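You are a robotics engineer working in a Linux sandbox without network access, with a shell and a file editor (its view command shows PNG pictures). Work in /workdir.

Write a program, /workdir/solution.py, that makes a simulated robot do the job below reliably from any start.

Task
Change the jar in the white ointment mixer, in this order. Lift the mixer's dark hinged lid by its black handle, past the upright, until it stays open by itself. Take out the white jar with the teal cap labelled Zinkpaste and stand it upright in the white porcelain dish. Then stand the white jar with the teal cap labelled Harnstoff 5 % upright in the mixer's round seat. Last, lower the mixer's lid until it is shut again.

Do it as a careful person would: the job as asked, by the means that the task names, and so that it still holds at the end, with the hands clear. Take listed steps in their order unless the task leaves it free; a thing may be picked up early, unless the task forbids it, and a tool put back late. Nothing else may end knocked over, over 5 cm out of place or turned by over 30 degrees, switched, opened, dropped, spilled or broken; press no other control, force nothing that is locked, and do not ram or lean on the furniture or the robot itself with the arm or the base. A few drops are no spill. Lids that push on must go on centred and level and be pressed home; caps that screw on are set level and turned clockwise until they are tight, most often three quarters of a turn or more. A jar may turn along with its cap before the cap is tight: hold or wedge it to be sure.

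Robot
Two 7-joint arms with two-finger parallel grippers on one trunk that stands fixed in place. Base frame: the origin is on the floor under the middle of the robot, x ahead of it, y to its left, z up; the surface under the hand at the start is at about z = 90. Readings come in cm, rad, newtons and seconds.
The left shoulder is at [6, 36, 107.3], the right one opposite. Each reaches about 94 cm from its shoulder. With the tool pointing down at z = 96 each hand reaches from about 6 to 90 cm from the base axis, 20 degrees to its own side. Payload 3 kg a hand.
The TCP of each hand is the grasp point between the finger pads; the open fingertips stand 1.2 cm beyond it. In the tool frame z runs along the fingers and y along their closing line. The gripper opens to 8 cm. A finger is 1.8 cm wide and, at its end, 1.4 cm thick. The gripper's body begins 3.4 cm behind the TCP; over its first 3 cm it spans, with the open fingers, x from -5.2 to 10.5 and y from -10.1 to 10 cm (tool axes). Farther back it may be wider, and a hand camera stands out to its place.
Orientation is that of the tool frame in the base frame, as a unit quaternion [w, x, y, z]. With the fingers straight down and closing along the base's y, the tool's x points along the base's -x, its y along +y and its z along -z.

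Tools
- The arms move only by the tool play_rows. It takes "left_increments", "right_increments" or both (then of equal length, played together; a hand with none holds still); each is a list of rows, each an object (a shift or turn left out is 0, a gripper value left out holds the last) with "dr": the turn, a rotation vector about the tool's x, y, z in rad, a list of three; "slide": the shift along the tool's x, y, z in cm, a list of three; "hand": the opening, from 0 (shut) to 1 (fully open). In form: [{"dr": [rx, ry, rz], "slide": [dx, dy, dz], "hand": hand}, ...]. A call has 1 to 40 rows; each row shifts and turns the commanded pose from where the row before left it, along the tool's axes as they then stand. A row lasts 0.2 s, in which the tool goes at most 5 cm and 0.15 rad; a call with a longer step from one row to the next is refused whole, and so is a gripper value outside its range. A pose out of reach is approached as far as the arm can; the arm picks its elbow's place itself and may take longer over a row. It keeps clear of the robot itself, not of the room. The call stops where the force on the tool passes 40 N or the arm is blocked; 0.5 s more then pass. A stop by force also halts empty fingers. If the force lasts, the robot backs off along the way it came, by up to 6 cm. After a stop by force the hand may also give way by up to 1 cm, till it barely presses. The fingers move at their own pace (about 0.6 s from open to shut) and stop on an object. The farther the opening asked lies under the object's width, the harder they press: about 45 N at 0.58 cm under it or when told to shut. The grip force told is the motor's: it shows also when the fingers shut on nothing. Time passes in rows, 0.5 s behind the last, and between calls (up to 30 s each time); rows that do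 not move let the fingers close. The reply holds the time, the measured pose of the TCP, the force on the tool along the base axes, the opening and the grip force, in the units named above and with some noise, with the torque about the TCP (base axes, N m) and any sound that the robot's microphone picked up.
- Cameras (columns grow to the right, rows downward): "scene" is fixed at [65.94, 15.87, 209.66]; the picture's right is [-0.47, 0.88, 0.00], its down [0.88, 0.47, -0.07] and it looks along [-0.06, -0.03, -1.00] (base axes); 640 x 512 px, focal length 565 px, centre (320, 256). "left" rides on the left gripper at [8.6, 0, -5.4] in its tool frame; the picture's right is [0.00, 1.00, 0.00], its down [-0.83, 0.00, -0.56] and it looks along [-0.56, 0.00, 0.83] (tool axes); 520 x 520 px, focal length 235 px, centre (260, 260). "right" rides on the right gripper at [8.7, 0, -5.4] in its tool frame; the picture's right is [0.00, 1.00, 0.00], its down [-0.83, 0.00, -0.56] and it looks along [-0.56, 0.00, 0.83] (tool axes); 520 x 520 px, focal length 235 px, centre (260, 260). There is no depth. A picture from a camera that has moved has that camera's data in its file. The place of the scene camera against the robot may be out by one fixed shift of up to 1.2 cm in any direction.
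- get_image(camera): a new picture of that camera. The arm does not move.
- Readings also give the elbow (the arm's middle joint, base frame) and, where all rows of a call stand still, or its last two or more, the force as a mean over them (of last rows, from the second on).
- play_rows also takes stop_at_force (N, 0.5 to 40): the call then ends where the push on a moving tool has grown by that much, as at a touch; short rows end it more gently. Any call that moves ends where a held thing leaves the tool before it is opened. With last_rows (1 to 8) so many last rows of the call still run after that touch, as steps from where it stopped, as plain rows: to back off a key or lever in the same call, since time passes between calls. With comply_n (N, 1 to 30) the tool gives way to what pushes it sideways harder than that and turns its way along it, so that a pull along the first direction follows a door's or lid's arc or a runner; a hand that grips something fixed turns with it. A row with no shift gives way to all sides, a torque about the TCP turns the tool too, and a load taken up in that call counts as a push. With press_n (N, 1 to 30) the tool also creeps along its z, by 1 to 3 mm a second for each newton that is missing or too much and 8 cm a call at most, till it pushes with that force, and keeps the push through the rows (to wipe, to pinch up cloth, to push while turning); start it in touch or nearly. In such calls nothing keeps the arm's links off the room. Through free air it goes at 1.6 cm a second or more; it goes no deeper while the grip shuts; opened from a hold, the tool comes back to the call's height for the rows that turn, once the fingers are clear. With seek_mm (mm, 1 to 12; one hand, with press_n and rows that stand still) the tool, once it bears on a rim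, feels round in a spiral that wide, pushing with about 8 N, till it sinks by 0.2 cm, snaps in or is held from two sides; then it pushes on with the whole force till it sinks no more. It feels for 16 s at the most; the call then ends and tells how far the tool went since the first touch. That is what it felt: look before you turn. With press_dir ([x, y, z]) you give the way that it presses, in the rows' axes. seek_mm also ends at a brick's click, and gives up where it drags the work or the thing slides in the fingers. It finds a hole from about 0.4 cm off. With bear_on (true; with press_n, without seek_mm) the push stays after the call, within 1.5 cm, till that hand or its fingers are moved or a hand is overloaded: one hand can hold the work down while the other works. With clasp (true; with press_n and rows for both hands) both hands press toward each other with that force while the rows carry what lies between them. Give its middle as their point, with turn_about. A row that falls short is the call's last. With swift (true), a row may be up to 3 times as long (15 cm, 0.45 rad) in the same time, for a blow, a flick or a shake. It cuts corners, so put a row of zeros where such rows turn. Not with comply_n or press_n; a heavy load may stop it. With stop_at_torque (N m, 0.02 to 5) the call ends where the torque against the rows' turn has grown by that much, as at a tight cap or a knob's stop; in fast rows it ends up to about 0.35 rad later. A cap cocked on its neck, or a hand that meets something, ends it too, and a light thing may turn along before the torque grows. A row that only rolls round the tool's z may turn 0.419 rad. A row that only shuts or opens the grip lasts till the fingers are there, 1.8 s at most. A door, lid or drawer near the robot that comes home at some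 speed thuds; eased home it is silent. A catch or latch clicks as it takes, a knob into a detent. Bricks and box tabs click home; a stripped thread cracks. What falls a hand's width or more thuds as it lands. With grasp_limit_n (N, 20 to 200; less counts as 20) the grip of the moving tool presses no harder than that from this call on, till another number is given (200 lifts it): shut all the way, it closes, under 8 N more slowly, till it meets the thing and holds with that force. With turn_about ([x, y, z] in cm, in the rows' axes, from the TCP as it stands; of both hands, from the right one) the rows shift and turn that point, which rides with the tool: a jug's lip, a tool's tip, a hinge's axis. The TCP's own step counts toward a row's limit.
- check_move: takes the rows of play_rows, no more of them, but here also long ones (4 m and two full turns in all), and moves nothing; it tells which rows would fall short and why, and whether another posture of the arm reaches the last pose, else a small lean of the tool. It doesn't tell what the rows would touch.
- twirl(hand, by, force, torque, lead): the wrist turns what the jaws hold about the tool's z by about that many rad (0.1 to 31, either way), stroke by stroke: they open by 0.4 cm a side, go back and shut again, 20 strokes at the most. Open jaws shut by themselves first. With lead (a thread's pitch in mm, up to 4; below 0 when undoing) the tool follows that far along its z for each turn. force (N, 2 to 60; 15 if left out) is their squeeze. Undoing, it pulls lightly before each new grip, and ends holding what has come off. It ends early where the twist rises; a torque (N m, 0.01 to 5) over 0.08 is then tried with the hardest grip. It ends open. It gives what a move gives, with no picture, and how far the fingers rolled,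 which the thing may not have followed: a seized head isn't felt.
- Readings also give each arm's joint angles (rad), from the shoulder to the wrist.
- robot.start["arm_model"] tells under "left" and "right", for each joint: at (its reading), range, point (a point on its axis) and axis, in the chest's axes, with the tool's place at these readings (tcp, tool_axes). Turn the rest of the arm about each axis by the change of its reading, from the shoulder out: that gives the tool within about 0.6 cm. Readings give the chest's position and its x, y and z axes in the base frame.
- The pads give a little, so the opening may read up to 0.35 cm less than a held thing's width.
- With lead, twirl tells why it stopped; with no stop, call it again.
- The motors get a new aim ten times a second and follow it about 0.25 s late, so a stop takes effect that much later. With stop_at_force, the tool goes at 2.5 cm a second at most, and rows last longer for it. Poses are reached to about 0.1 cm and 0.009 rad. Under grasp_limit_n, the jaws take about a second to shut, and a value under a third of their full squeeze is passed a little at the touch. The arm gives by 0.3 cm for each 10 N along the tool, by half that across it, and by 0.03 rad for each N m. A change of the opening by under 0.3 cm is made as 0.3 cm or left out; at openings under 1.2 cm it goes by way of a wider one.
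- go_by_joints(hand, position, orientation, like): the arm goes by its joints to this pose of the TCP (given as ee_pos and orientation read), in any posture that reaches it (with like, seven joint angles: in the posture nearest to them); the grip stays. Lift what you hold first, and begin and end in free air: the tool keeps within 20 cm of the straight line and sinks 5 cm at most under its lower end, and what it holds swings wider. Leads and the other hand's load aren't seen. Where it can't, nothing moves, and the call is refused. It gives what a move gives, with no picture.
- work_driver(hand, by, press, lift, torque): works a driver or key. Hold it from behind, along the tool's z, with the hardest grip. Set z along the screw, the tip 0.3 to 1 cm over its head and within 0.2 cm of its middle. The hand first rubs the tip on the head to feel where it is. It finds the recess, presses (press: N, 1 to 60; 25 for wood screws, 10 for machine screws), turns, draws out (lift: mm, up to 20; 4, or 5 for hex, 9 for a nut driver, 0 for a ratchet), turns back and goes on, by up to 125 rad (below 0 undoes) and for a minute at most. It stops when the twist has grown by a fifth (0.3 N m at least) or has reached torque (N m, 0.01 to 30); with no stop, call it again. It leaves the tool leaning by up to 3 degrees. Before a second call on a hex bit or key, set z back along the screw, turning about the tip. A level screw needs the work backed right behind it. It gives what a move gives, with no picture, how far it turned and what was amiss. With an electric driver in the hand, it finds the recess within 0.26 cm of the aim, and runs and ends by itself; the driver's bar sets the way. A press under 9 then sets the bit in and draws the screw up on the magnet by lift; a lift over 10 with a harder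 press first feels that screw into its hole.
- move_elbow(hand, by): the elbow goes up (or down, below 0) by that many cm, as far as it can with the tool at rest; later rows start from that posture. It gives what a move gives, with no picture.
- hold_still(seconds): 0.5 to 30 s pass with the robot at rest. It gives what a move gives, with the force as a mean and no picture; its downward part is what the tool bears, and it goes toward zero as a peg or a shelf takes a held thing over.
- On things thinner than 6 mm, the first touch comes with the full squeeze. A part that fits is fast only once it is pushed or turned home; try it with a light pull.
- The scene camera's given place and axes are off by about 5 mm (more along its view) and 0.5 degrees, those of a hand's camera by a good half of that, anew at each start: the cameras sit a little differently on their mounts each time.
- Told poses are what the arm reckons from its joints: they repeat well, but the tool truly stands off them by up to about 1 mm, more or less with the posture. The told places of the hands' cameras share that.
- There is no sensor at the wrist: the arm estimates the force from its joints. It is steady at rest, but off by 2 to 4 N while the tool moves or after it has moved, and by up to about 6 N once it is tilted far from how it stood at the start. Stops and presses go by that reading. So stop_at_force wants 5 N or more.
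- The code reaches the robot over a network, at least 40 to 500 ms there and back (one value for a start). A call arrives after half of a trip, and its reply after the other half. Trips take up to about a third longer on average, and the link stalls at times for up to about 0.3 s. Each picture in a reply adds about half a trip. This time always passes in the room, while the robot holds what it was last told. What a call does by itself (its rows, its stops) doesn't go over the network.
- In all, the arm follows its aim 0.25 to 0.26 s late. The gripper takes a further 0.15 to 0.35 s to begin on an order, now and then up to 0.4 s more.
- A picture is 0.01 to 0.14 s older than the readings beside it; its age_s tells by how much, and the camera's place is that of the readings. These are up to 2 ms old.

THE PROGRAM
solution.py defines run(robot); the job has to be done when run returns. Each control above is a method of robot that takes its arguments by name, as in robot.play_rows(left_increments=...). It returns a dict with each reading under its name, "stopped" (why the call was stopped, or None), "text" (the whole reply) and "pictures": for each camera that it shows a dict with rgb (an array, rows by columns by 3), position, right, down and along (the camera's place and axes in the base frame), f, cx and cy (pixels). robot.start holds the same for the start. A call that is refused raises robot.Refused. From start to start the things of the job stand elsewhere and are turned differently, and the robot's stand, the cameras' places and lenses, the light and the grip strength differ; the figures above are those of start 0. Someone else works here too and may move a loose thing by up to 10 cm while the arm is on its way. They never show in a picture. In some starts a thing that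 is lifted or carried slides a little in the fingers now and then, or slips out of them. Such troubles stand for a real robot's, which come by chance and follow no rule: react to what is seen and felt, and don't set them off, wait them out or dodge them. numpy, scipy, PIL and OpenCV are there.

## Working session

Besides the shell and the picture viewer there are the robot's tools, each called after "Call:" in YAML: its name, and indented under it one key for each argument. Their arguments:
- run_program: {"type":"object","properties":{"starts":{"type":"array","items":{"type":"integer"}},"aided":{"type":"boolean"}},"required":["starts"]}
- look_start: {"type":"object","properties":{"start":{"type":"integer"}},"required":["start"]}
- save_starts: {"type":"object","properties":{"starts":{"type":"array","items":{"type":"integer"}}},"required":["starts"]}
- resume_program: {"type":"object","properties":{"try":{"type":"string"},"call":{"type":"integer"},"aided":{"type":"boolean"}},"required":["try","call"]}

Start 0 reads:
time: 0.0
left_ee_pos: [39.28, 28.44, 142.04]
left_orientation: [0.0, 0.001, 1.0, 0.0]
left_contact_force: [0.0, 0.0, 0.0]
left_ft_torque: [0.0, 0.0, 0.0]
left_width: 8.0
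left_gripper_force: 0.0
left_joint angles: [0.084, -0.45, 0.084, 1.593, 0.04, 1.997, 0.175]
left_elbow: [-0.41, 35.81, 139.3]
right_ee_pos: [40.76, -5.49, 137.73]
right_orientation: [0.0, 0.001, 1.0, 0.0]
right_contact_force: [0.0, 0.0, 0.0]
right_ft_torque: [0.0, 0.0, 0.0]
right_width: 8.0
right_gripper_force: 0.2
right_joint angles: [0.574, -0.169, 0.124, 1.457, 0.023, 1.852, 0.703]
right_elbow: [7.69, -33.69, 139.8]
chest position: [0.0, -0.0, 107.3]
chest axes: [[1.0, -0.0002, 0.0], [0.0002, 1.0, 0.0], [0.0, 0.0, 1.0]]
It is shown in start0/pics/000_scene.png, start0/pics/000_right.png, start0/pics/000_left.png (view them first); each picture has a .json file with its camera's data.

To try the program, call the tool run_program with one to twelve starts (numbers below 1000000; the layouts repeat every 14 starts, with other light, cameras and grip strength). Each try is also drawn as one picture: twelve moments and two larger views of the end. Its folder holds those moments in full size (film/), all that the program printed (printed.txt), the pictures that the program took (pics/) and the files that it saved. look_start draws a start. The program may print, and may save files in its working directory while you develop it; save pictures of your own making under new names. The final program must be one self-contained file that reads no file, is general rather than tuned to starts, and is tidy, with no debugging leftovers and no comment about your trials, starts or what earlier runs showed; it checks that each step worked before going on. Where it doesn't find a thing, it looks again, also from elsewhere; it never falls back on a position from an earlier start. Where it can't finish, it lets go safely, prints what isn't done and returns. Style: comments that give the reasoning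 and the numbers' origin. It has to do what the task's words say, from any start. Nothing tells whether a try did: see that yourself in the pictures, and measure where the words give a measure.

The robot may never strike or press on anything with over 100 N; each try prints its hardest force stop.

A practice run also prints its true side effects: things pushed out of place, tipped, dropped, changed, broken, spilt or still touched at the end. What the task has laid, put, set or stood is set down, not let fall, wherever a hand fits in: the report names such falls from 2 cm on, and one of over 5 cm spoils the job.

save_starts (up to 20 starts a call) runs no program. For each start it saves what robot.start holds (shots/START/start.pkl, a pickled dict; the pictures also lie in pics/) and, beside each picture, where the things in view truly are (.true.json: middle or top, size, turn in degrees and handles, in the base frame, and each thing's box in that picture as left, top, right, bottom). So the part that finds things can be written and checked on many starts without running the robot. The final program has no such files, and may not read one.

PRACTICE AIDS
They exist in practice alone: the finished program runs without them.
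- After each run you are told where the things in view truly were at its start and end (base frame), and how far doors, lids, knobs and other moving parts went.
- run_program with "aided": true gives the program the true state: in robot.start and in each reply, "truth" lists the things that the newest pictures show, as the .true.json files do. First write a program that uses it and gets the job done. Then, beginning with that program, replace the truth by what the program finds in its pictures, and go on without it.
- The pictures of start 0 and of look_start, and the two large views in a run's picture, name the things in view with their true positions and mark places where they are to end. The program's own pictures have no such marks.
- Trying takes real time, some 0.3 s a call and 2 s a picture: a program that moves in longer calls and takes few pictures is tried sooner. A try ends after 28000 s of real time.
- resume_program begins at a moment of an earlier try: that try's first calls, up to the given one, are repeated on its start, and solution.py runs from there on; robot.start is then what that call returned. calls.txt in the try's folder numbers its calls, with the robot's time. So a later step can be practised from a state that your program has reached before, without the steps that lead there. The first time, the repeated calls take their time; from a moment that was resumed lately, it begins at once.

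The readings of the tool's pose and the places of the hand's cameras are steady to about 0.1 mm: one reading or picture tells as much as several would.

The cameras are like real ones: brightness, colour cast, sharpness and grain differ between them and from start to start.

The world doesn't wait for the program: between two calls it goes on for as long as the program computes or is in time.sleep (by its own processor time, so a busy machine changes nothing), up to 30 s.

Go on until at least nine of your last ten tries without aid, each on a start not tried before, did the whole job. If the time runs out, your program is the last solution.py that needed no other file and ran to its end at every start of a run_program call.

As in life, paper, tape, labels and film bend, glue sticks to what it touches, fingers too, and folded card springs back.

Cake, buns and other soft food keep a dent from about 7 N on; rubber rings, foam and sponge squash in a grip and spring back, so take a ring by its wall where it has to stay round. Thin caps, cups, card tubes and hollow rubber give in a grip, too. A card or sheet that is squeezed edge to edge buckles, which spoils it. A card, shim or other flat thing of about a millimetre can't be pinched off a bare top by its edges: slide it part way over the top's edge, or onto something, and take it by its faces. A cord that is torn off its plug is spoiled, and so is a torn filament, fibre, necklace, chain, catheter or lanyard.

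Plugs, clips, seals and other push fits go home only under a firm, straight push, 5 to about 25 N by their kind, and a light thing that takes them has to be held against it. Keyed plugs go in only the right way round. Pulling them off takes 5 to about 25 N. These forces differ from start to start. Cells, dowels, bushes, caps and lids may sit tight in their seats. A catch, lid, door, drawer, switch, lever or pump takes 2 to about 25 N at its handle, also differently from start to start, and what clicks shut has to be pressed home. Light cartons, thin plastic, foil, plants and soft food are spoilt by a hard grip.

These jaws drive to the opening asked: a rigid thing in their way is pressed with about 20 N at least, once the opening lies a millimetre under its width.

```bash
cd /workdir; ls -laR . | head -50; for f in start0/pics/*.json; do echo $f; cat $f; echo; done; nproc; python3 -c "import cv2, scipy, numpy; print(cv2.__version__, scipy.__version__, numpy.__version__)"
```

```text
.:
total 16
drwxr-xr-x  4 agent agent 4096 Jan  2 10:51 .
drwxr-xr-x 22 root  root  4096 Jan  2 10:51 ..
drwxr-xr-x  2 agent agent 4096 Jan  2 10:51 pics
drwxr-xr-x  3 agent agent 4096 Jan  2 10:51 start0

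./pics:
total 8
drwxr-xr-x 2 agent agent 4096 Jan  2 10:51 .
drwxr-xr-x 4 agent agent 4096 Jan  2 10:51 ..

./start0:
total 12
drwxr-xr-x 3 agent agent 4096 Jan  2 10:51 .
drwxr-xr-x 4 agent agent 4096 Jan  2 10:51 ..
drwxr-xr-x 2 agent agent 4096 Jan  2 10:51 pics

./start0/pics:
total 1252
drwxr-xr-x 2 agent agent   4096 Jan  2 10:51 .
drwxr-xr-x 3 agent agent   4096 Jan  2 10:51 ..
-rw-r--r-- 1 agent agent    195 Jan  1  1970 000_left.json
-rw-r--r-- 1 agent agent 375746 Jan  1  1970 000_left.png
-rw-r--r-- 1 agent agent    194 Jan  1  1970 000_right.json
-rw-r--r-- 1 agent agent 406064 Jan  1  1970 000_right.png
-rw-r--r-- 1 agent agent    194 Jan  1  1970 000_scene.json
-rw-r--r-- 1 agent agent 474891 Jan  1  1970 000_scene.png
start0/pics/000_left.json
{"position": [30.66, 28.45, 147.38], "right": [0.0022, 1.0, -0.0004], "down": [0.8264, -0.0017, 0.5629], "along": [0.5629, -0.0017, -0.8264], "f": 235.4, "cx": 260.0, "cy": 260.0, "age_s": 0.034}
start0/pics/000_right.json
{"position": [32.19, -5.49, 143.13], "right": [0.0036, 1.0, 0.0011], "down": [0.8267, -0.0036, 0.5626], "along": [0.5626, -0.0012, -0.8267], "f": 235.4, "cx": 260.0, "cy": 260.0, "age_s": 0.022}
start0/pics/000_scene.json
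{"position": [65.94, 15.87, 209.66], "right": [-0.4693, 0.883, 0.0], "down": [0.8808, 0.4682, -0.0703], "along": [-0.0621, -0.033, -0.9975], "f": 565.0, "cx": 320.0, "cy": 256.0, "age_s": 0.023}
2
4.12.0 1.16.1 2.3.5
```

View /workdir/start0/pics/000_scene.png

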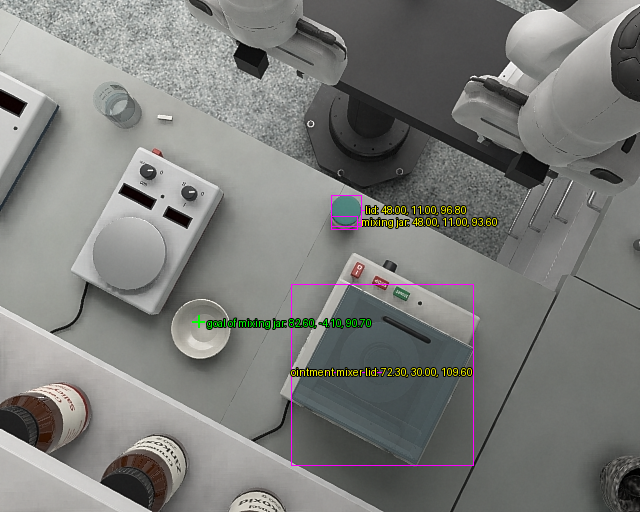

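View /workdir/start0/pics/000_right.png

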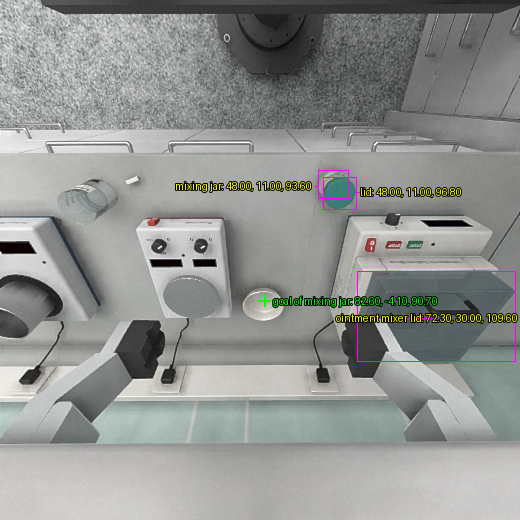

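View /workdir/start0/pics/000_left.png

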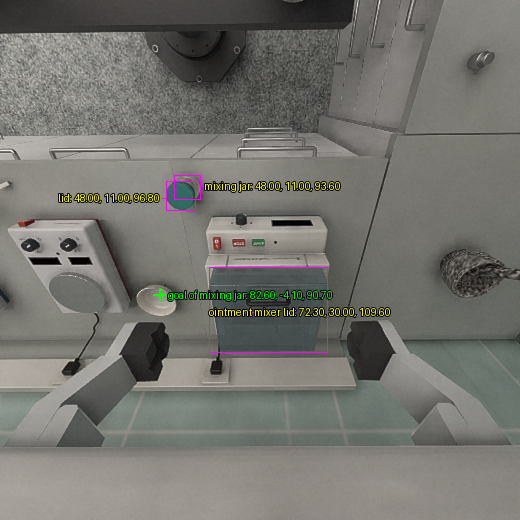

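Call:
save_starts:
  starts: [0,1,2,3,4,5,6,7,8,9,10,11,12,13]

```text
shots/0: start.pkl, pics/000_scene.true.json, pics/000_right.true.json, pics/000_left.true.json
shots/1: start.pkl, pics/000_scene.true.json, pics/000_right.true.json, pics/000_left.true.json
shots/2: start.pkl, pics/000_scene.true.json, pics/000_right.true.json, pics/000_left.true.json
shots/3: start.pkl, pics/000_scene.true.json, pics/000_right.true.json, pics/000_left.true.json
shots/4: start.pkl, pics/000_scene.true.json, pics/000_right.true.json, pics/000_left.true.json
shots/5: start.pkl, pics/000_scene.true.json, pics/000_right.true.json, pics/000_left.true.json
shots/6: start.pkl, pics/000_scene.true.json, pics/000_right.true.json, pics/000_left.true.json
shots/7: start.pkl, pics/000_scene.true.json, pics/000_right.true.json, pics/000_left.true.json
shots/8: start.pkl, pics/000_scene.true.json, pics/000_right.true.json, pics/000_left.true.json
shots/9: start.pkl, pics/000_scene.true.json, pics/000_right.true.json, pics/000_left.true.json
shots/10: start.pkl, pics/000_scene.true.json, pics/000_right.true.json, pics/000_left.true.json
shots/11: start.pkl, pics/000_scene.true.json, pics/000_right.true.json, pics/000_left.true.json
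shots/12: start.pkl, pics/000_scene.true.json, pics/000_right.true.json, pics/000_left.true.json
shots/13: start.pkl, pics/000_scene.true.json, pics/000_right.true.json, pics/000_left.true.json
```

```bash
cd /workdir; ls -R shots/0; cat shots/0/pics/000_scene.true.json; echo; cat shots/0/pics/000_left.true.json; echo; python3 -c "
import pickle
d=pickle.load(open('shots/0/start.pkl','rb'))
for k,v in d.items():
    if k=='pictures':
        for c,p in v.items(): print(c,{a:(b if a!='rgb' else b.shape) for a,b in p.items()})
    else: print(k,':',v)
"
```

```text
shots/0:
pics
start.pkl

shots/0/pics:
000_left.json
000_left.png
000_left.true.json
000_right.json
000_right.png
000_right.true.json
000_scene.json
000_scene.png
000_scene.true.json
{"time_s": 0.0, "things": [{"name": "ointment mixer lid", "centre": [72.3, 30.0, 109.6], "handles": [[64.0, 30.0, 114.0]], "moves": "turns", "axis": [0.0, 1.0, 0.0], "pivot": [83.5, 30.0, 105.5], "now": -0.0, "shut_open": [0.0, 100.0], "box": [291, 284, 473, 465]}, {"name": "catch dish", "top": [82.6, -4.1, 90.7], "size": [5.8, 5.8], "yaw": 18.0}, {"name": "mixing jar", "centre": [48.0, 11.0, 93.6], "size": [6.0, 6.0, 7.2], "yaw": -90.0, "tilt": 0, "foot_top_z": [90.0, 97.2], "box": [331, 216, 357, 229]}, {"name": "lid", "centre": [48.0, 11.0, 96.8], "size": [6.0, 6.0, 1.5], "yaw": -90.0, "tilt": 0, "foot_top_z": [96.0, 97.5], "box": [331, 195, 361, 226]}]}
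{"time_s": 0.0, "things": [{"name": "ointment mixer lid", "centre": [72.3, 30.0, 109.6], "handles": [[64.0, 30.0, 114.0]], "moves": "turns", "axis": [0.0, 1.0, 0.0], "pivot": [83.5, 30.0, 105.5], "now": -0.0, "shut_open": [0.0, 100.0], "box": [209, 267, 327, 352]}, {"name": "catch dish", "top": [82.6, -4.1, 90.7], "size": [5.8, 5.8], "yaw": 18.0}, {"name": "mixing jar", "centre": [48.0, 11.0, 93.6], "size": [6.0, 6.0, 7.2], "yaw": -90.0, "tilt": 0, "foot_top_z": [90.0, 97.2], "box": [174, 175, 200, 199]}, {"name": "lid", "centre": [48.0, 11.0, 96.8], "size": [6.0, 6.0, 1.5], "yaw": -90.0, "tilt": 0, "foot_top_z": [96.0, 97.5], "box": [166, 181, 195, 210]}]}
stopped : None
text : time: 0.0
left_ee_pos: [39.28, 28.44, 142.04]
left_orientation: [0.0, 0.001, 1.0, 0.0]
left_contact_force: [0.0, 0.0, 0.0]
left_ft_torque: [0.0, 0.0, 0.0]
left_width: 8.0
left_gripper_force: 0.0
left_joint angles: [0.084, -0.45, 0.084, 1.593, 0.04, 1.997, 0.175]
left_elbow: [-0.41, 35.81, 139.3]
right_ee_pos: [40.76, -5.49, 137.73]
right_orientation: [0.0, 0.001, 1.0, 0.0]
right_contact_force: [0.0, 0.0, 0.0]
right_ft_torque: [0.0, 0.0, 0.0]
right_width: 8.0
right_gripper_force: 0.2
right_joint angles: [0.574, -0.169, 0.124, 1.457, 0.023, 1.852, 0.703]
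right_elbow: [7.69, -33.69, 139.8]
chest position: [0.0, -0.0, 107.3]
chest axes: [[1.0, -0.0002, 0.0], [0.0002, 1.0, 0.0], [0.0, 0.0, 1.0]]
time : 0.0
left_ee_pos : [39.28, 28.44, 142.04]
left_orientation : [0.0, 0.001, 1.0, 0.0]
left_contact_force : [0.0, 0.0, 0.0]
left_ft_torque : [0.0, 0.0, 0.0]
left_width : 8.0
left_gripper_force : 0.0
left_joint angles : [0.084, -0.45, 0.084, 1.593, 0.04, 1.997, 0.175]
left_elbow : [-0.41, 35.81, 139.3]
right_ee_pos : [40.76, -5.49, 137.73]
right_orientation : [0.0, 0.001, 1.0, 0.0]
right_contact_force : [0.0, 0.0, 0.0]
right_ft_torque : [0.0, 0.0, 0.0]
right_width : 8.0
right_gripper_force : 0.2
right_joint angles : [0.574, -0.169, 0.124, 1.457, 0.023, 1.852, 0.703]
right_elbow : [7.69, -33.69, 139.8]
chest position : [0.0, -0.0, 107.3]
chest axes : [[1.0, -0.0002, 0.0], [0.0002, 1.0, 0.0], [0.0, 0.0, 1.0]]
scene {'position': array([ 65.94,  15.87, 209.66]), 'right': array([-0.4693,  0.883 ,  0.    ]), 'down': array([ 0.8808,  0.4682, -0.0703]), 'along': array([-0.0621, -0.033 , -0.9975]), 'f': 565.0, 'cx': 320.0, 'cy': 256.0, 'age_s': 0.023, 'rgb': (512, 640, 3)}
right {'position': array([ 32.19,  -5.49, 143.13]), 'right': array([0.0036, 1.    , 0.0011]), 'down': array([ 0.8267, -0.0036,  0.5626]), 'along': array([ 0.5626, -0.0012, -0.8267]), 'f': 235.4, 'cx': 260.0, 'cy': 260.0, 'age_s': 0.022, 'rgb': (520, 520, 3)}
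left {'position': array([ 30.66,  28.45, 147.38]), 'right': array([ 2.2e-03,  1.0e+00, -4.0e-04]), 'down': array([ 0.8264, -0.0017,  0.5629]), 'along': array([ 0.5629, -0.0017, -0.8264]), 'f': 235.4, 'cx': 260.0, 'cy': 260.0, 'age_s': 0.034, 'rgb': (520, 520, 3)}
arm_model : {'left': {'at': [0.08308, -0.45082, 0.08447, 1.59314, 0.04084, 1.99701, 0.17523], 'range': [[-2.86234, 2.86234], [-1.72788, 1.72788], [-2.86234, 2.86234], [0.10472, 3.03687], [-2.86234, 2.86234], [-0.57596, 3.12414], [-3.64774, 2.07694]], 'point': [[6.0, 36.0, 0.0], [6.0, 36.0, 0.0], [-7.72, 37.14, 28.44], [-0.41, 35.83, 32.02], [30.59, 29.98, 55.42], [30.59, 29.98, 55.42], [39.26, 28.44, 44.73]], 'axis': [[0.0, 0.0, -1.0], [0.083, 0.9965, 0.0], [0.4342, -0.0362, -0.9001], [0.1585, 0.9867, 0.0368], [-0.8962, 0.1594, -0.4139], [0.1753, 0.9845, -0.0004], [-0.0005, 0.0005, 1.0]], 'slides': [False, False, False, False, False, False, False], 'tcp': [39.27, 28.43, 34.73], 'tool_axes': [[-1.0, 0.0009, -0.0005], [0.0009, 1.0, -0.0005], [0.0005, -0.0005, -1.0]]}, 'right': {'at': [0.57369, -0.17, 0.12392, 1.45787, 0.02199, 1.85145, 0.70407], 'range': [[-2.86234, 2.86234], [-1.72788, 1.72788], [-2.86234, 2.86234], [0.10472, 3.03687], [-2.86234, 2.86234], [-0.57596, 3.12414], [-3.64774, 2.07694]], 'point': [[6.0, -36.0, 0.0], [6.0, -36.0, 0.0], [1.51, -38.9, 31.14], [7.73, -33.66, 32.53], [34.04, -11.19, 51.12], [34.04, -11.19, 51.12], [40.76, -5.5, 40.43]], 'axis': [[0.0, 0.0, 1.0], [-0.5428, 0.8399, 0.0], [-0.142, -0.0918, 0.9856], [-0.641, 0.7673, -0.0209], [0.7335, 0.6203, 0.2778], [-0.6458, 0.7635, 0.0002], [0.0005, 0.0007, -1.0]], 'slides': [False, False, False, False, False, False, False], 'tcp': [40.77, -5.49, 30.43], 'tool_axes': [[-1.0, 0.002, -0.0005], [0.002, 1.0, 0.0007], [0.0005, 0.0007, -1.0]]}}
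```

```bash
cd /workdir; python3 -c "
from PIL import Image
import pickle
for cam,(w,h) in (('scene',(640,512)),):
  for part,rng in enumerate([range(0,6),range(6,12),range(12,14)]):
    im=Image.new('RGB',(w*3,h*2))
    for j,i in enumerate(rng):
        d=pickle.load(open(f'shots/{i}/start.pkl','rb'))
        im.paste(Image.fromarray(d['pictures'][cam]['rgb']),((j%3)*w,(j//3)*h))
    im.save(f'pics/m_{cam}_{part}.png')
"
```

```text
(no output)
```

View /workdir/pics/m_scene_0.png

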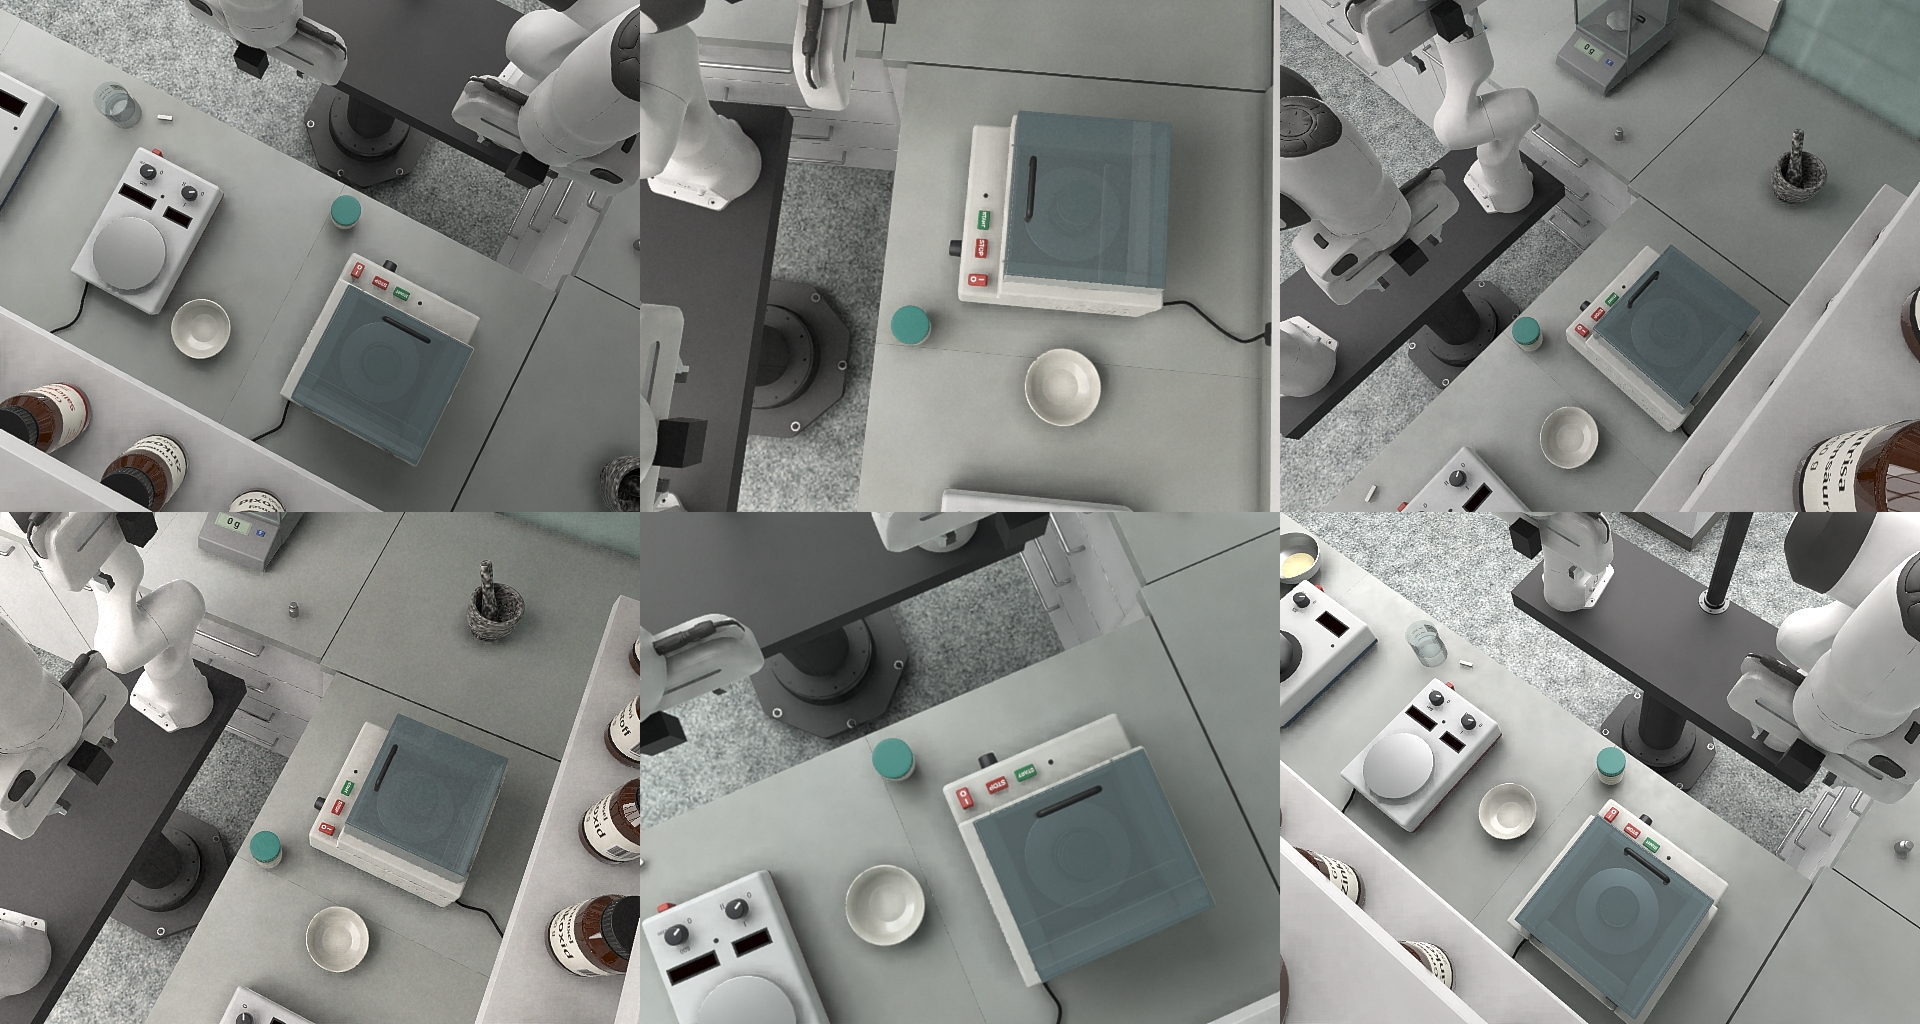

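View /workdir/pics/m_scene_1.png

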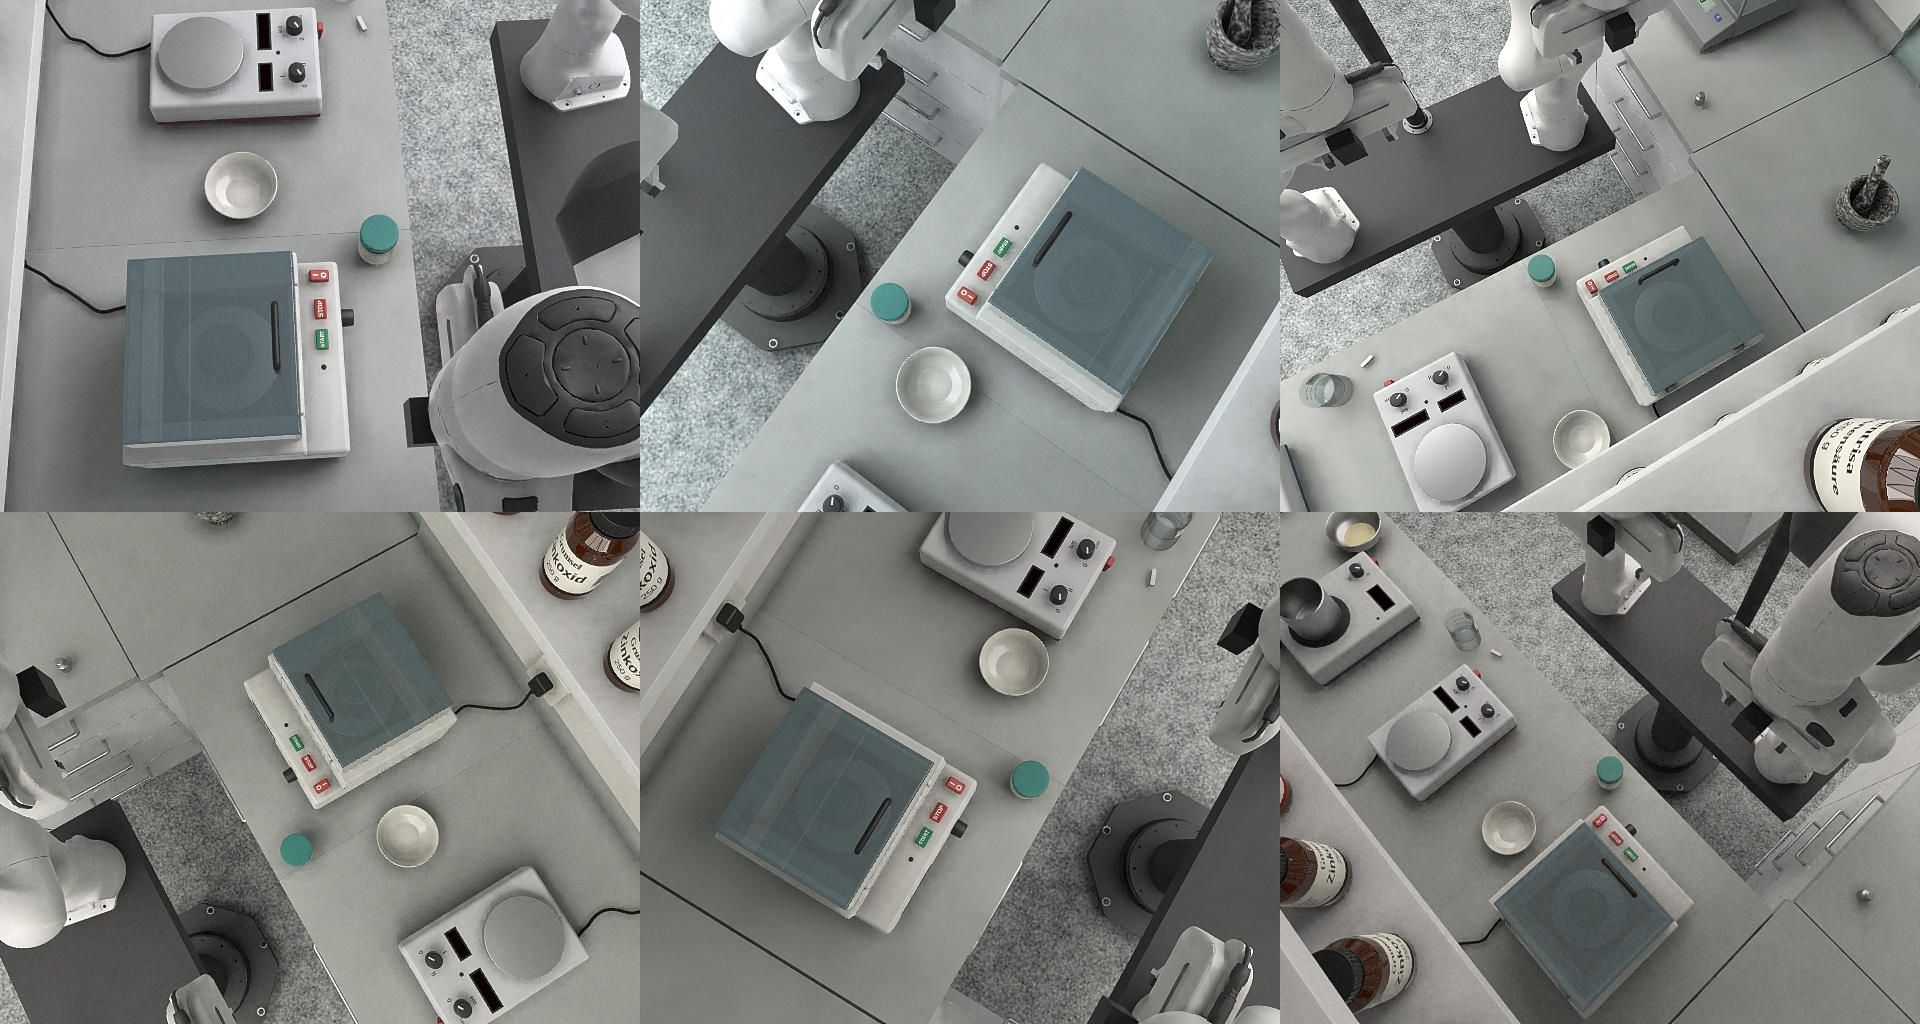

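```bash
cd /workdir; python3 -c "
import json,pickle
for i in range(14):
    d=pickle.load(open(f'shots/{i}/start.pkl','rb'))
    print(i,'L',d['left_ee_pos'],'R',d['right_ee_pos'],'chest',d['chest position'],d['chest axes'][0],'cam',d['pictures']['scene']['position'],d['pictures']['scene']['f'],d['pictures']['left']['f'])
    seen={}
    for c in ('scene','left','right'):
        for t in json.load(open(f'shots/{i}/pics/000_{c}.true.json'))['things']:
            t.pop('box',None); seen[json.dumps(t)]=1
    for s in seen: 
        t=json.loads(s)
        if t['name']=='lid': continue
        print('    ',t['name'],{k:v for k,v in t.items() if k in('centre','top','handles','axis','pivot','yaw','size','shut_open')})
"
```

```text
0 L [39.28, 28.44, 142.04] R [40.76, -5.49, 137.73] chest [0.0, -0.0, 107.3] [1.0, -0.0002, 0.0] cam [ 65.94  15.87 209.66] 565.0 235.4
     ointment mixer lid {'centre': [72.3, 30.0, 109.6], 'handles': [[64.0, 30.0, 114.0]], 'axis': [0.0, 1.0, 0.0], 'pivot': [83.5, 30.0, 105.5], 'shut_open': [0.0, 100.0]}
     catch dish {'top': [82.6, -4.1, 90.7], 'size': [5.8, 5.8], 'yaw': 18.0}
     mixing jar {'centre': [48.0, 11.0, 93.6], 'size': [6.0, 6.0, 7.2], 'yaw': -90.0}
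1 L [43.19, 30.28, 142.64] R [32.55, -8.16, 144.3] chest [-0.0, 0.0, 107.3] [1.0, -0.0002, 0.0] cam [ 57.26  -1.32 201.78] 672.2 235.4
     ointment mixer lid {'centre': [72.3, 25.0, 109.6], 'handles': [[64.0, 25.0, 114.0]], 'axis': [0.0, 1.0, 0.0], 'pivot': [83.5, 25.0, 105.5], 'shut_open': [0.0, 100.0]}
     catch dish {'top': [72.8, -1.3, 90.7], 'size': [5.8, 5.8], 'yaw': 12.0}
     mixing jar {'centre': [48.0, 6.0, 93.6], 'size': [6.0, 6.0, 7.2], 'yaw': -90.0}
2 L [26.34, 20.91, 150.5] R [40.94, -2.87, 137.74] chest [-0.01, -0.0, 107.29] [1.0, 0.0, 0.0] cam [ 80.76  -6.43 200.15] 485.9 235.4
     ointment mixer lid {'centre': [72.3, 25.0, 109.6], 'handles': [[64.0, 25.0, 114.0]], 'axis': [0.0, 1.0, 0.0], 'pivot': [83.5, 25.0, 105.5], 'shut_open': [0.0, 100.0]}
     catch dish {'top': [69.8, -3.5, 90.7], 'size': [5.8, 5.8], 'yaw': -176.0}
     mixing jar {'centre': [48.0, 6.0, 93.6], 'size': [6.0, 6.0, 7.2], 'yaw': -90.0}
     ointment mixer power switch {'centre': [57.9, 13.5, 100.3], 'handles': [[57.8, 13.5, 100.9]], 'axis': [0.0, 1.0, 0.0], 'pivot': [58.0, 13.5, 100.0], 'shut_open': [-12.0, 12.0]}
3 L [26.35, 20.77, 150.51] R [33.35, -3.91, 141.76] chest [-0.0, -0.01, 107.31] [1.0, 0.0, 0.0] cam [ 69.68 -13.73 201.23] 540.7 235.4
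     ointment mixer lid {'centre': [72.3, 25.0, 109.6], 'handles': [[64.0, 25.0, 114.0]], 'axis': [0.0, 1.0, 0.0], 'pivot': [83.5, 25.0, 105.5], 'shut_open': [0.0, 100.0]}
     catch dish {'top': [68.2, -3.4, 90.7], 'size': [5.8, 5.8], 'yaw': 50.0}
     mixing jar {'centre': [48.0, 6.0, 93.6], 'size': [6.0, 6.0, 7.2], 'yaw': -90.0}
4 L [38.52, 29.46, 143.81] R [40.91, -3.53, 137.73] chest [0.0, 0.01, 107.3] [1.0, -0.0002, 0.0] cam [ 62.41  16.27 200.1 ] 690.7 235.4
     ointment mixer lid {'centre': [72.3, 30.0, 109.6], 'handles': [[64.0, 30.0, 114.0]], 'axis': [0.0, 1.0, 0.0], 'pivot': [83.5, 30.0, 105.5], 'shut_open': [0.0, 100.0]}
     catch dish {'top': [67.7, 1.2, 90.7], 'size': [5.8, 5.8], 'yaw': 96.0}
     mixing jar {'centre': [48.0, 11.0, 93.6], 'size': [6.0, 6.0, 7.2], 'yaw': -90.0}
5 L [48.0, 37.38, 140.81] R [40.59, -6.06, 137.73] chest [0.0, 0.02, 107.31] [1.0, -0.0002, 0.0] cam [ 79.73  32.87 197.  ] 509.3 235.4
     ointment mixer lid {'centre': [72.3, 30.0, 109.6], 'handles': [[64.0, 30.0, 114.0]], 'axis': [0.0, 1.0, 0.0], 'pivot': [83.5, 30.0, 105.5], 'shut_open': [0.0, 100.0]}
     catch dish {'top': [68.8, -0.1, 90.7], 'size': [5.8, 5.8], 'yaw': -134.0}
     mixing jar {'centre': [48.0, 11.0, 93.6], 'size': [6.0, 6.0, 7.2], 'yaw': -90.0}
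     ointment mixer start key {'centre': [58.0, 28.0, 100.1], 'handles': [[58.0, 28.0, 100.5]], 'axis': [0.0, 0.0, -1.0], 'shut_open': [0.0, 0.2]}
     ointment mixer stop key {'centre': [58.0, 23.5, 100.1], 'handles': [[58.0, 23.5, 100.5]], 'axis': [0.0, 0.0, -1.0], 'shut_open': [0.0, 0.2]}
6 L [47.79, 39.77, 141.54] R [32.57, -8.33, 142.89] chest [-0.01, -0.01, 107.3] [1.0, -0.0002, 0.0] cam [ 59.68  44.3  200.57] 703.4 235.4
     ointment mixer lid {'centre': [72.3, 25.0, 109.6], 'handles': [[64.0, 25.0, 114.0]], 'axis': [0.0, 1.0, 0.0], 'pivot': [83.5, 25.0, 105.5], 'shut_open': [0.0, 100.0]}
     catch dish {'top': [69.7, -5.0, 90.7], 'size': [5.8, 5.8], 'yaw': 132.0}
     mixing jar {'centre': [48.0, 6.0, 93.6], 'size': [6.0, 6.0, 7.2], 'yaw': -90.0}
7 L [40.49, 26.76, 141.77] R [33.17, -5.37, 144.95] chest [-0.0, -0.01, 107.3] [1.0, 0.0, 0.0] cam [ 66.73   0.34 198.44] 640.3 235.4
     ointment mixer lid {'centre': [72.3, 25.0, 109.6], 'handles': [[64.0, 25.0, 114.0]], 'axis': [0.0, 1.0, 0.0], 'pivot': [83.5, 25.0, 105.5], 'shut_open': [0.0, 100.0]}
     catch dish {'top': [61.2, -0.5, 90.7], 'size': [5.8, 5.8], 'yaw': -66.0}
     mixing jar {'centre': [48.0, 6.0, 93.6], 'size': [6.0, 6.0, 7.2], 'yaw': -90.0}
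8 L [36.23, 32.26, 145.36] R [33.1, -5.35, 142.36] chest [0.02, 0.01, 107.31] [1.0, 0.0, 0.0] cam [ 79.23   7.26 205.9 ] 496.9 235.4
     ointment mixer lid {'centre': [72.3, 30.0, 109.6], 'handles': [[64.0, 30.0, 114.0]], 'axis': [0.0, 1.0, 0.0], 'pivot': [83.5, 30.0, 105.5], 'shut_open': [0.0, 100.0]}
     catch dish {'top': [84.7, 1.7, 90.7], 'size': [5.8, 5.8], 'yaw': 106.0}
     mixing jar {'centre': [48.0, 11.0, 93.6], 'size': [6.0, 6.0, 7.2], 'yaw': -90.0}
9 L [31.44, 36.93, 146.51] R [33.42, -2.6, 140.04] chest [-0.0, 0.0, 107.29] [1.0, -0.0002, 0.0] cam [ 48.76   9.97 202.94] 556.0 235.4
     ointment mixer lid {'centre': [72.3, 35.0, 109.6], 'handles': [[64.0, 35.0, 114.0]], 'axis': [0.0, 1.0, 0.0], 'pivot': [83.5, 35.0, 105.5], 'shut_open': [0.0, 100.0]}
     catch dish {'top': [67.8, 7.7, 90.7], 'size': [5.8, 5.8], 'yaw': -151.0}
     mixing jar {'centre': [48.0, 16.0, 93.6], 'size': [6.0, 6.0, 7.2], 'yaw': -90.0}
10 L [36.3, 32.19, 143.76] R [40.85, -4.05, 137.69] chest [-0.01, -0.01, 107.31] [1.0, -0.0002, 0.0] cam [ 57.05  25.64 200.73] 635.2 235.4
     ointment mixer lid {'centre': [77.3, 30.0, 109.6], 'handles': [[69.0, 30.0, 114.0]], 'axis': [0.0, 1.0, 0.0], 'pivot': [88.5, 30.0, 105.5], 'shut_open': [0.0, 100.0]}
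     catch dish {'top': [65.5, -5.6, 90.7], 'size': [5.8, 5.8], 'yaw': -91.0}
     mixing jar {'centre': [53.0, 11.0, 93.6], 'size': [6.0, 6.0, 7.2], 'yaw': -90.0}
11 L [39.45, 28.24, 142.31] R [33.39, -3.95, 140.41] chest [-0.01, 0.0, 107.3] [1.0, 0.0, 0.0] cam [ 69.88  31.68 199.23] 472.0 235.4
     ointment mixer lid {'centre': [72.3, 30.0, 109.6], 'handles': [[64.0, 30.0, 114.0]], 'axis': [0.0, 1.0, 0.0], 'pivot': [83.5, 30.0, 105.5], 'shut_open': [0.0, 100.0]}
     catch dish {'top': [73.2, 5.1, 90.7], 'size': [5.8, 5.8], 'yaw': -42.0}
     mixing jar {'centre': [48.0, 11.0, 93.6], 'size': [6.0, 6.0, 7.2], 'yaw': -90.0}
12 L [33.89, 23.15, 147.15] R [40.94, -3.19, 137.73] chest [-0.01, -0.0, 107.3] [1.0, -0.0002, 0.0] cam [ 62.04  14.77 209.73] 670.7 235.4
     ointment mixer lid {'centre': [72.3, 25.0, 109.6], 'handles': [[64.0, 25.0, 114.0]], 'axis': [0.0, 1.0, 0.0], 'pivot': [83.5, 25.0, 105.5], 'shut_open': [0.0, 100.0]}
     catch dish {'top': [81.8, -9.9, 90.7], 'size': [5.8, 5.8], 'yaw': 76.0}
     mixing jar {'centre': [48.0, 6.0, 93.6], 'size': [6.0, 6.0, 7.2], 'yaw': -90.0}
     ointment mixer power switch {'centre': [57.9, 13.5, 100.3], 'handles': [[57.8, 13.5, 100.9]], 'axis': [0.0, 1.0, 0.0], 'pivot': [58.0, 13.5, 100.0], 'shut_open': [-12.0, 12.0]}
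13 L [38.26, 29.88, 142.92] R [40.97, -3.23, 137.68] chest [-0.01, 0.01, 107.29] [1.0, -0.0002, 0.0] cam [ 68.3   11.47 201.99] 549.5 235.4
     ointment mixer lid {'centre': [72.3, 25.0, 109.6], 'handles': [[64.0, 25.0, 114.0]], 'axis': [0.0, 1.0, 0.0], 'pivot': [83.5, 25.0, 105.5], 'shut_open': [0.0, 100.0]}
     catch dish {'top': [70.0, -4.6, 90.7], 'size': [5.8, 5.8], 'yaw': -143.0}
     mixing jar {'centre': [48.0, 6.0, 93.6], 'size': [6.0, 6.0, 7.2], 'yaw': -90.0}
     ointment mixer power switch {'centre': [57.9, 13.5, 100.3], 'handles': [[57.8, 13.5, 100.9]], 'axis': [0.0, 1.0, 0.0], 'pivot': [58.0, 13.5, 100.0], 'shut_open': [-12.0, 12.0]}
```

```bash
cd /workdir; python3 -c "
from PIL import Image
import pickle
ims=[]
for i,cam,box in [(6,'scene',(100,220,420,500)),(1,'scene',(290,80,610,360)),(5,'left',(130,170,370,380)),(0,'right',(280,170,520,380))]:
    d=pickle.load(open(f'shots/{i}/start.pkl','rb'))
    ims.append(Image.fromarray(d['pictures'][cam]['rgb']).crop(box).resize((800,700),Image.LANCZOS))
im=Image.new('RGB',(1600,1400))
for j,x in enumerate(ims): im.paste(x,((j%2)*800,(j//2)*700))
im.save('pics/z1.png')
"
```

```text
(no output)
```

View /workdir/pics/z1.png

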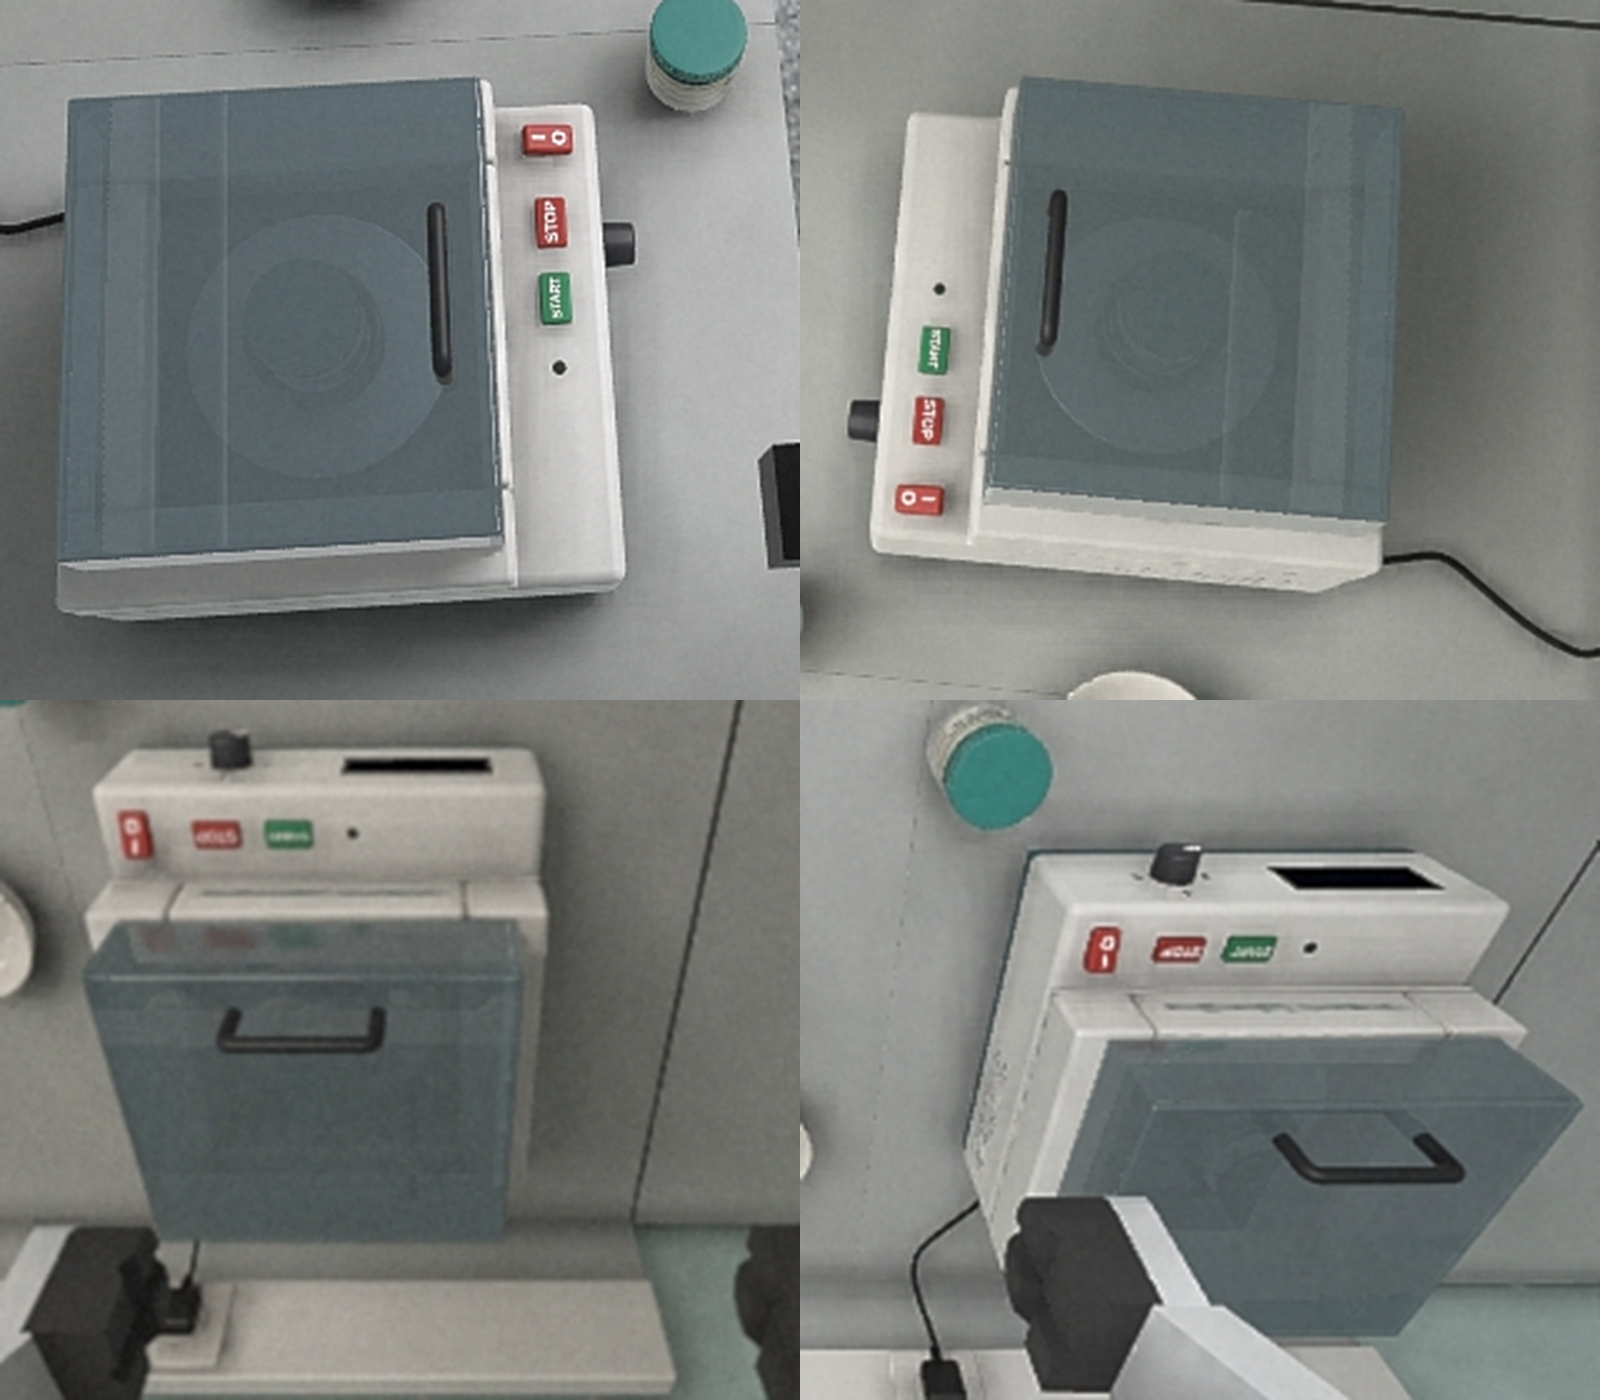

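```bash
mkdir -p /workdir/dev && cd /workdir/dev && cat > base.py <<'EOF'
import numpy as np, cv2, pickle
from scipy.spatial.transform import Rotation as Rot

def unit(v):
    v=np.asarray(v,float); return v/np.linalg.norm(v)
def rot(axis,deg): return Rot.from_rotvec(unit(axis)*np.radians(deg)).as_matrix()
DOWN=np.diag([-1.,1.,-1.])
def axes(z,y):
    z=unit(z); y=np.asarray(y,float); y=unit(y-z*(y@z)); return np.column_stack([np.cross(y,z),y,z])

class Bot:
    def __init__(s,robot):
        s.r=robot; s.last=dict(robot.start); s.n=0
    def pose(s,h):
        q=s.last[h+'_orientation']
        return np.array(s.last[h+'_ee_pos'],float),Rot.from_quat([q[1],q[2],q[3],q[0]]).as_matrix()
    def call(s,name,**kw):
        rep=getattr(s.r,name)(**kw)
        s.last.update(rep)
        return rep
    def rows(s,h,way,step=4.0,turn=0.13,grip=None):
        p,R=s.pose(h); out=[]
        for q,Q in way:
            q=np.asarray(q,float)
            w=Rot.from_matrix(R.T@Q).as_rotvec()
            n=max(1,int(np.ceil(max(np.linalg.norm(q-p)/step,np.linalg.norm(w)/turn))))
            d=(q-p)/n
            for i in range(n):
                row={'slide':(R.T@d).tolist(),'dr':(w/n).tolist()}
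                if grip is not None: row['hand']=grip
                out.append(row); R=R@Rot.from_rotvec(w/n).as_matrix()
            p=q
        return out
    def go(s,h,way,step=4.0,turn=0.13,grip=None,**kw):
        rows=s.rows(h,way,step,turn,grip)
        for i in range(0,len(rows),40):
            rep=s.call('play_rows',**{h+'_increments':rows[i:i+40]},**kw)
            if rep['stopped']: break
        p,R=s.pose(h)
        print('go',h,np.round(way[-1][0],1),'->',p,'angerr %.1f'%np.degrees(Rot.from_matrix(R.T@way[-1][1]).magnitude()),'F',rep[h+'_contact_force'],'w',rep[h+'_width'],'stopped',rep['stopped'],'t',rep['time'],'q',rep[h+'_joint angles'])
        return rep
    def grip(s,h,v,**kw):
        rep=s.call('play_rows',**{h+'_increments':[{'hand':v}]},**kw)
        print('grip',h,v,'w',rep[h+'_width'],'gf',rep[h+'_gripper_force'],'F',rep[h+'_contact_force'])
        return rep
    def pic(s,cam):
        rep=s.r.get_image(camera=cam)
        return rep['pictures'][cam]
EOF
cat > e1.py <<'EOF'
def run(robot):
    b=Bot(robot)
    L='left'
    rep=b.go(L,[([55,30,130],DOWN)]); print(rep['text']); print(list(rep.keys()), list(rep['pictures'].keys()))
    rep=robot.get_image(camera='left'); print(rep['text']); print(list(rep.keys()))
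    b.go(L,[([55,30,130],rot([0,1,0],-50)@DOWN)]); b.pic(L)
    b.go(L,[([55,15,120],rot([0,1,0],-50)@DOWN)]); b.pic(L)
    b.go(L,[([52,30,116],rot([0,1,0],-40)@DOWN)]); b.pic(L)
    b.go(L,[([50,30,135],DOWN)])
    R='right'
    b.go(R,[([64,10,118],rot([0,0,1],90)@rot([0,1,0],-45)@DOWN)]); b.pic(R)
    b.go(R,[([72,-5,125],rot([0,0,1],70)@rot([0,1,0],-45)@DOWN)]); b.pic(R)
    b.pic('scene')
EOF
cat > mk.sh <<'EOF'
#!/bin/bash
cd /workdir/dev; cat "$@" > /workdir/solution.py
EOF
chmod +x mk.sh; ./mk.sh base.py e1.py
```

```text
(no output)
```

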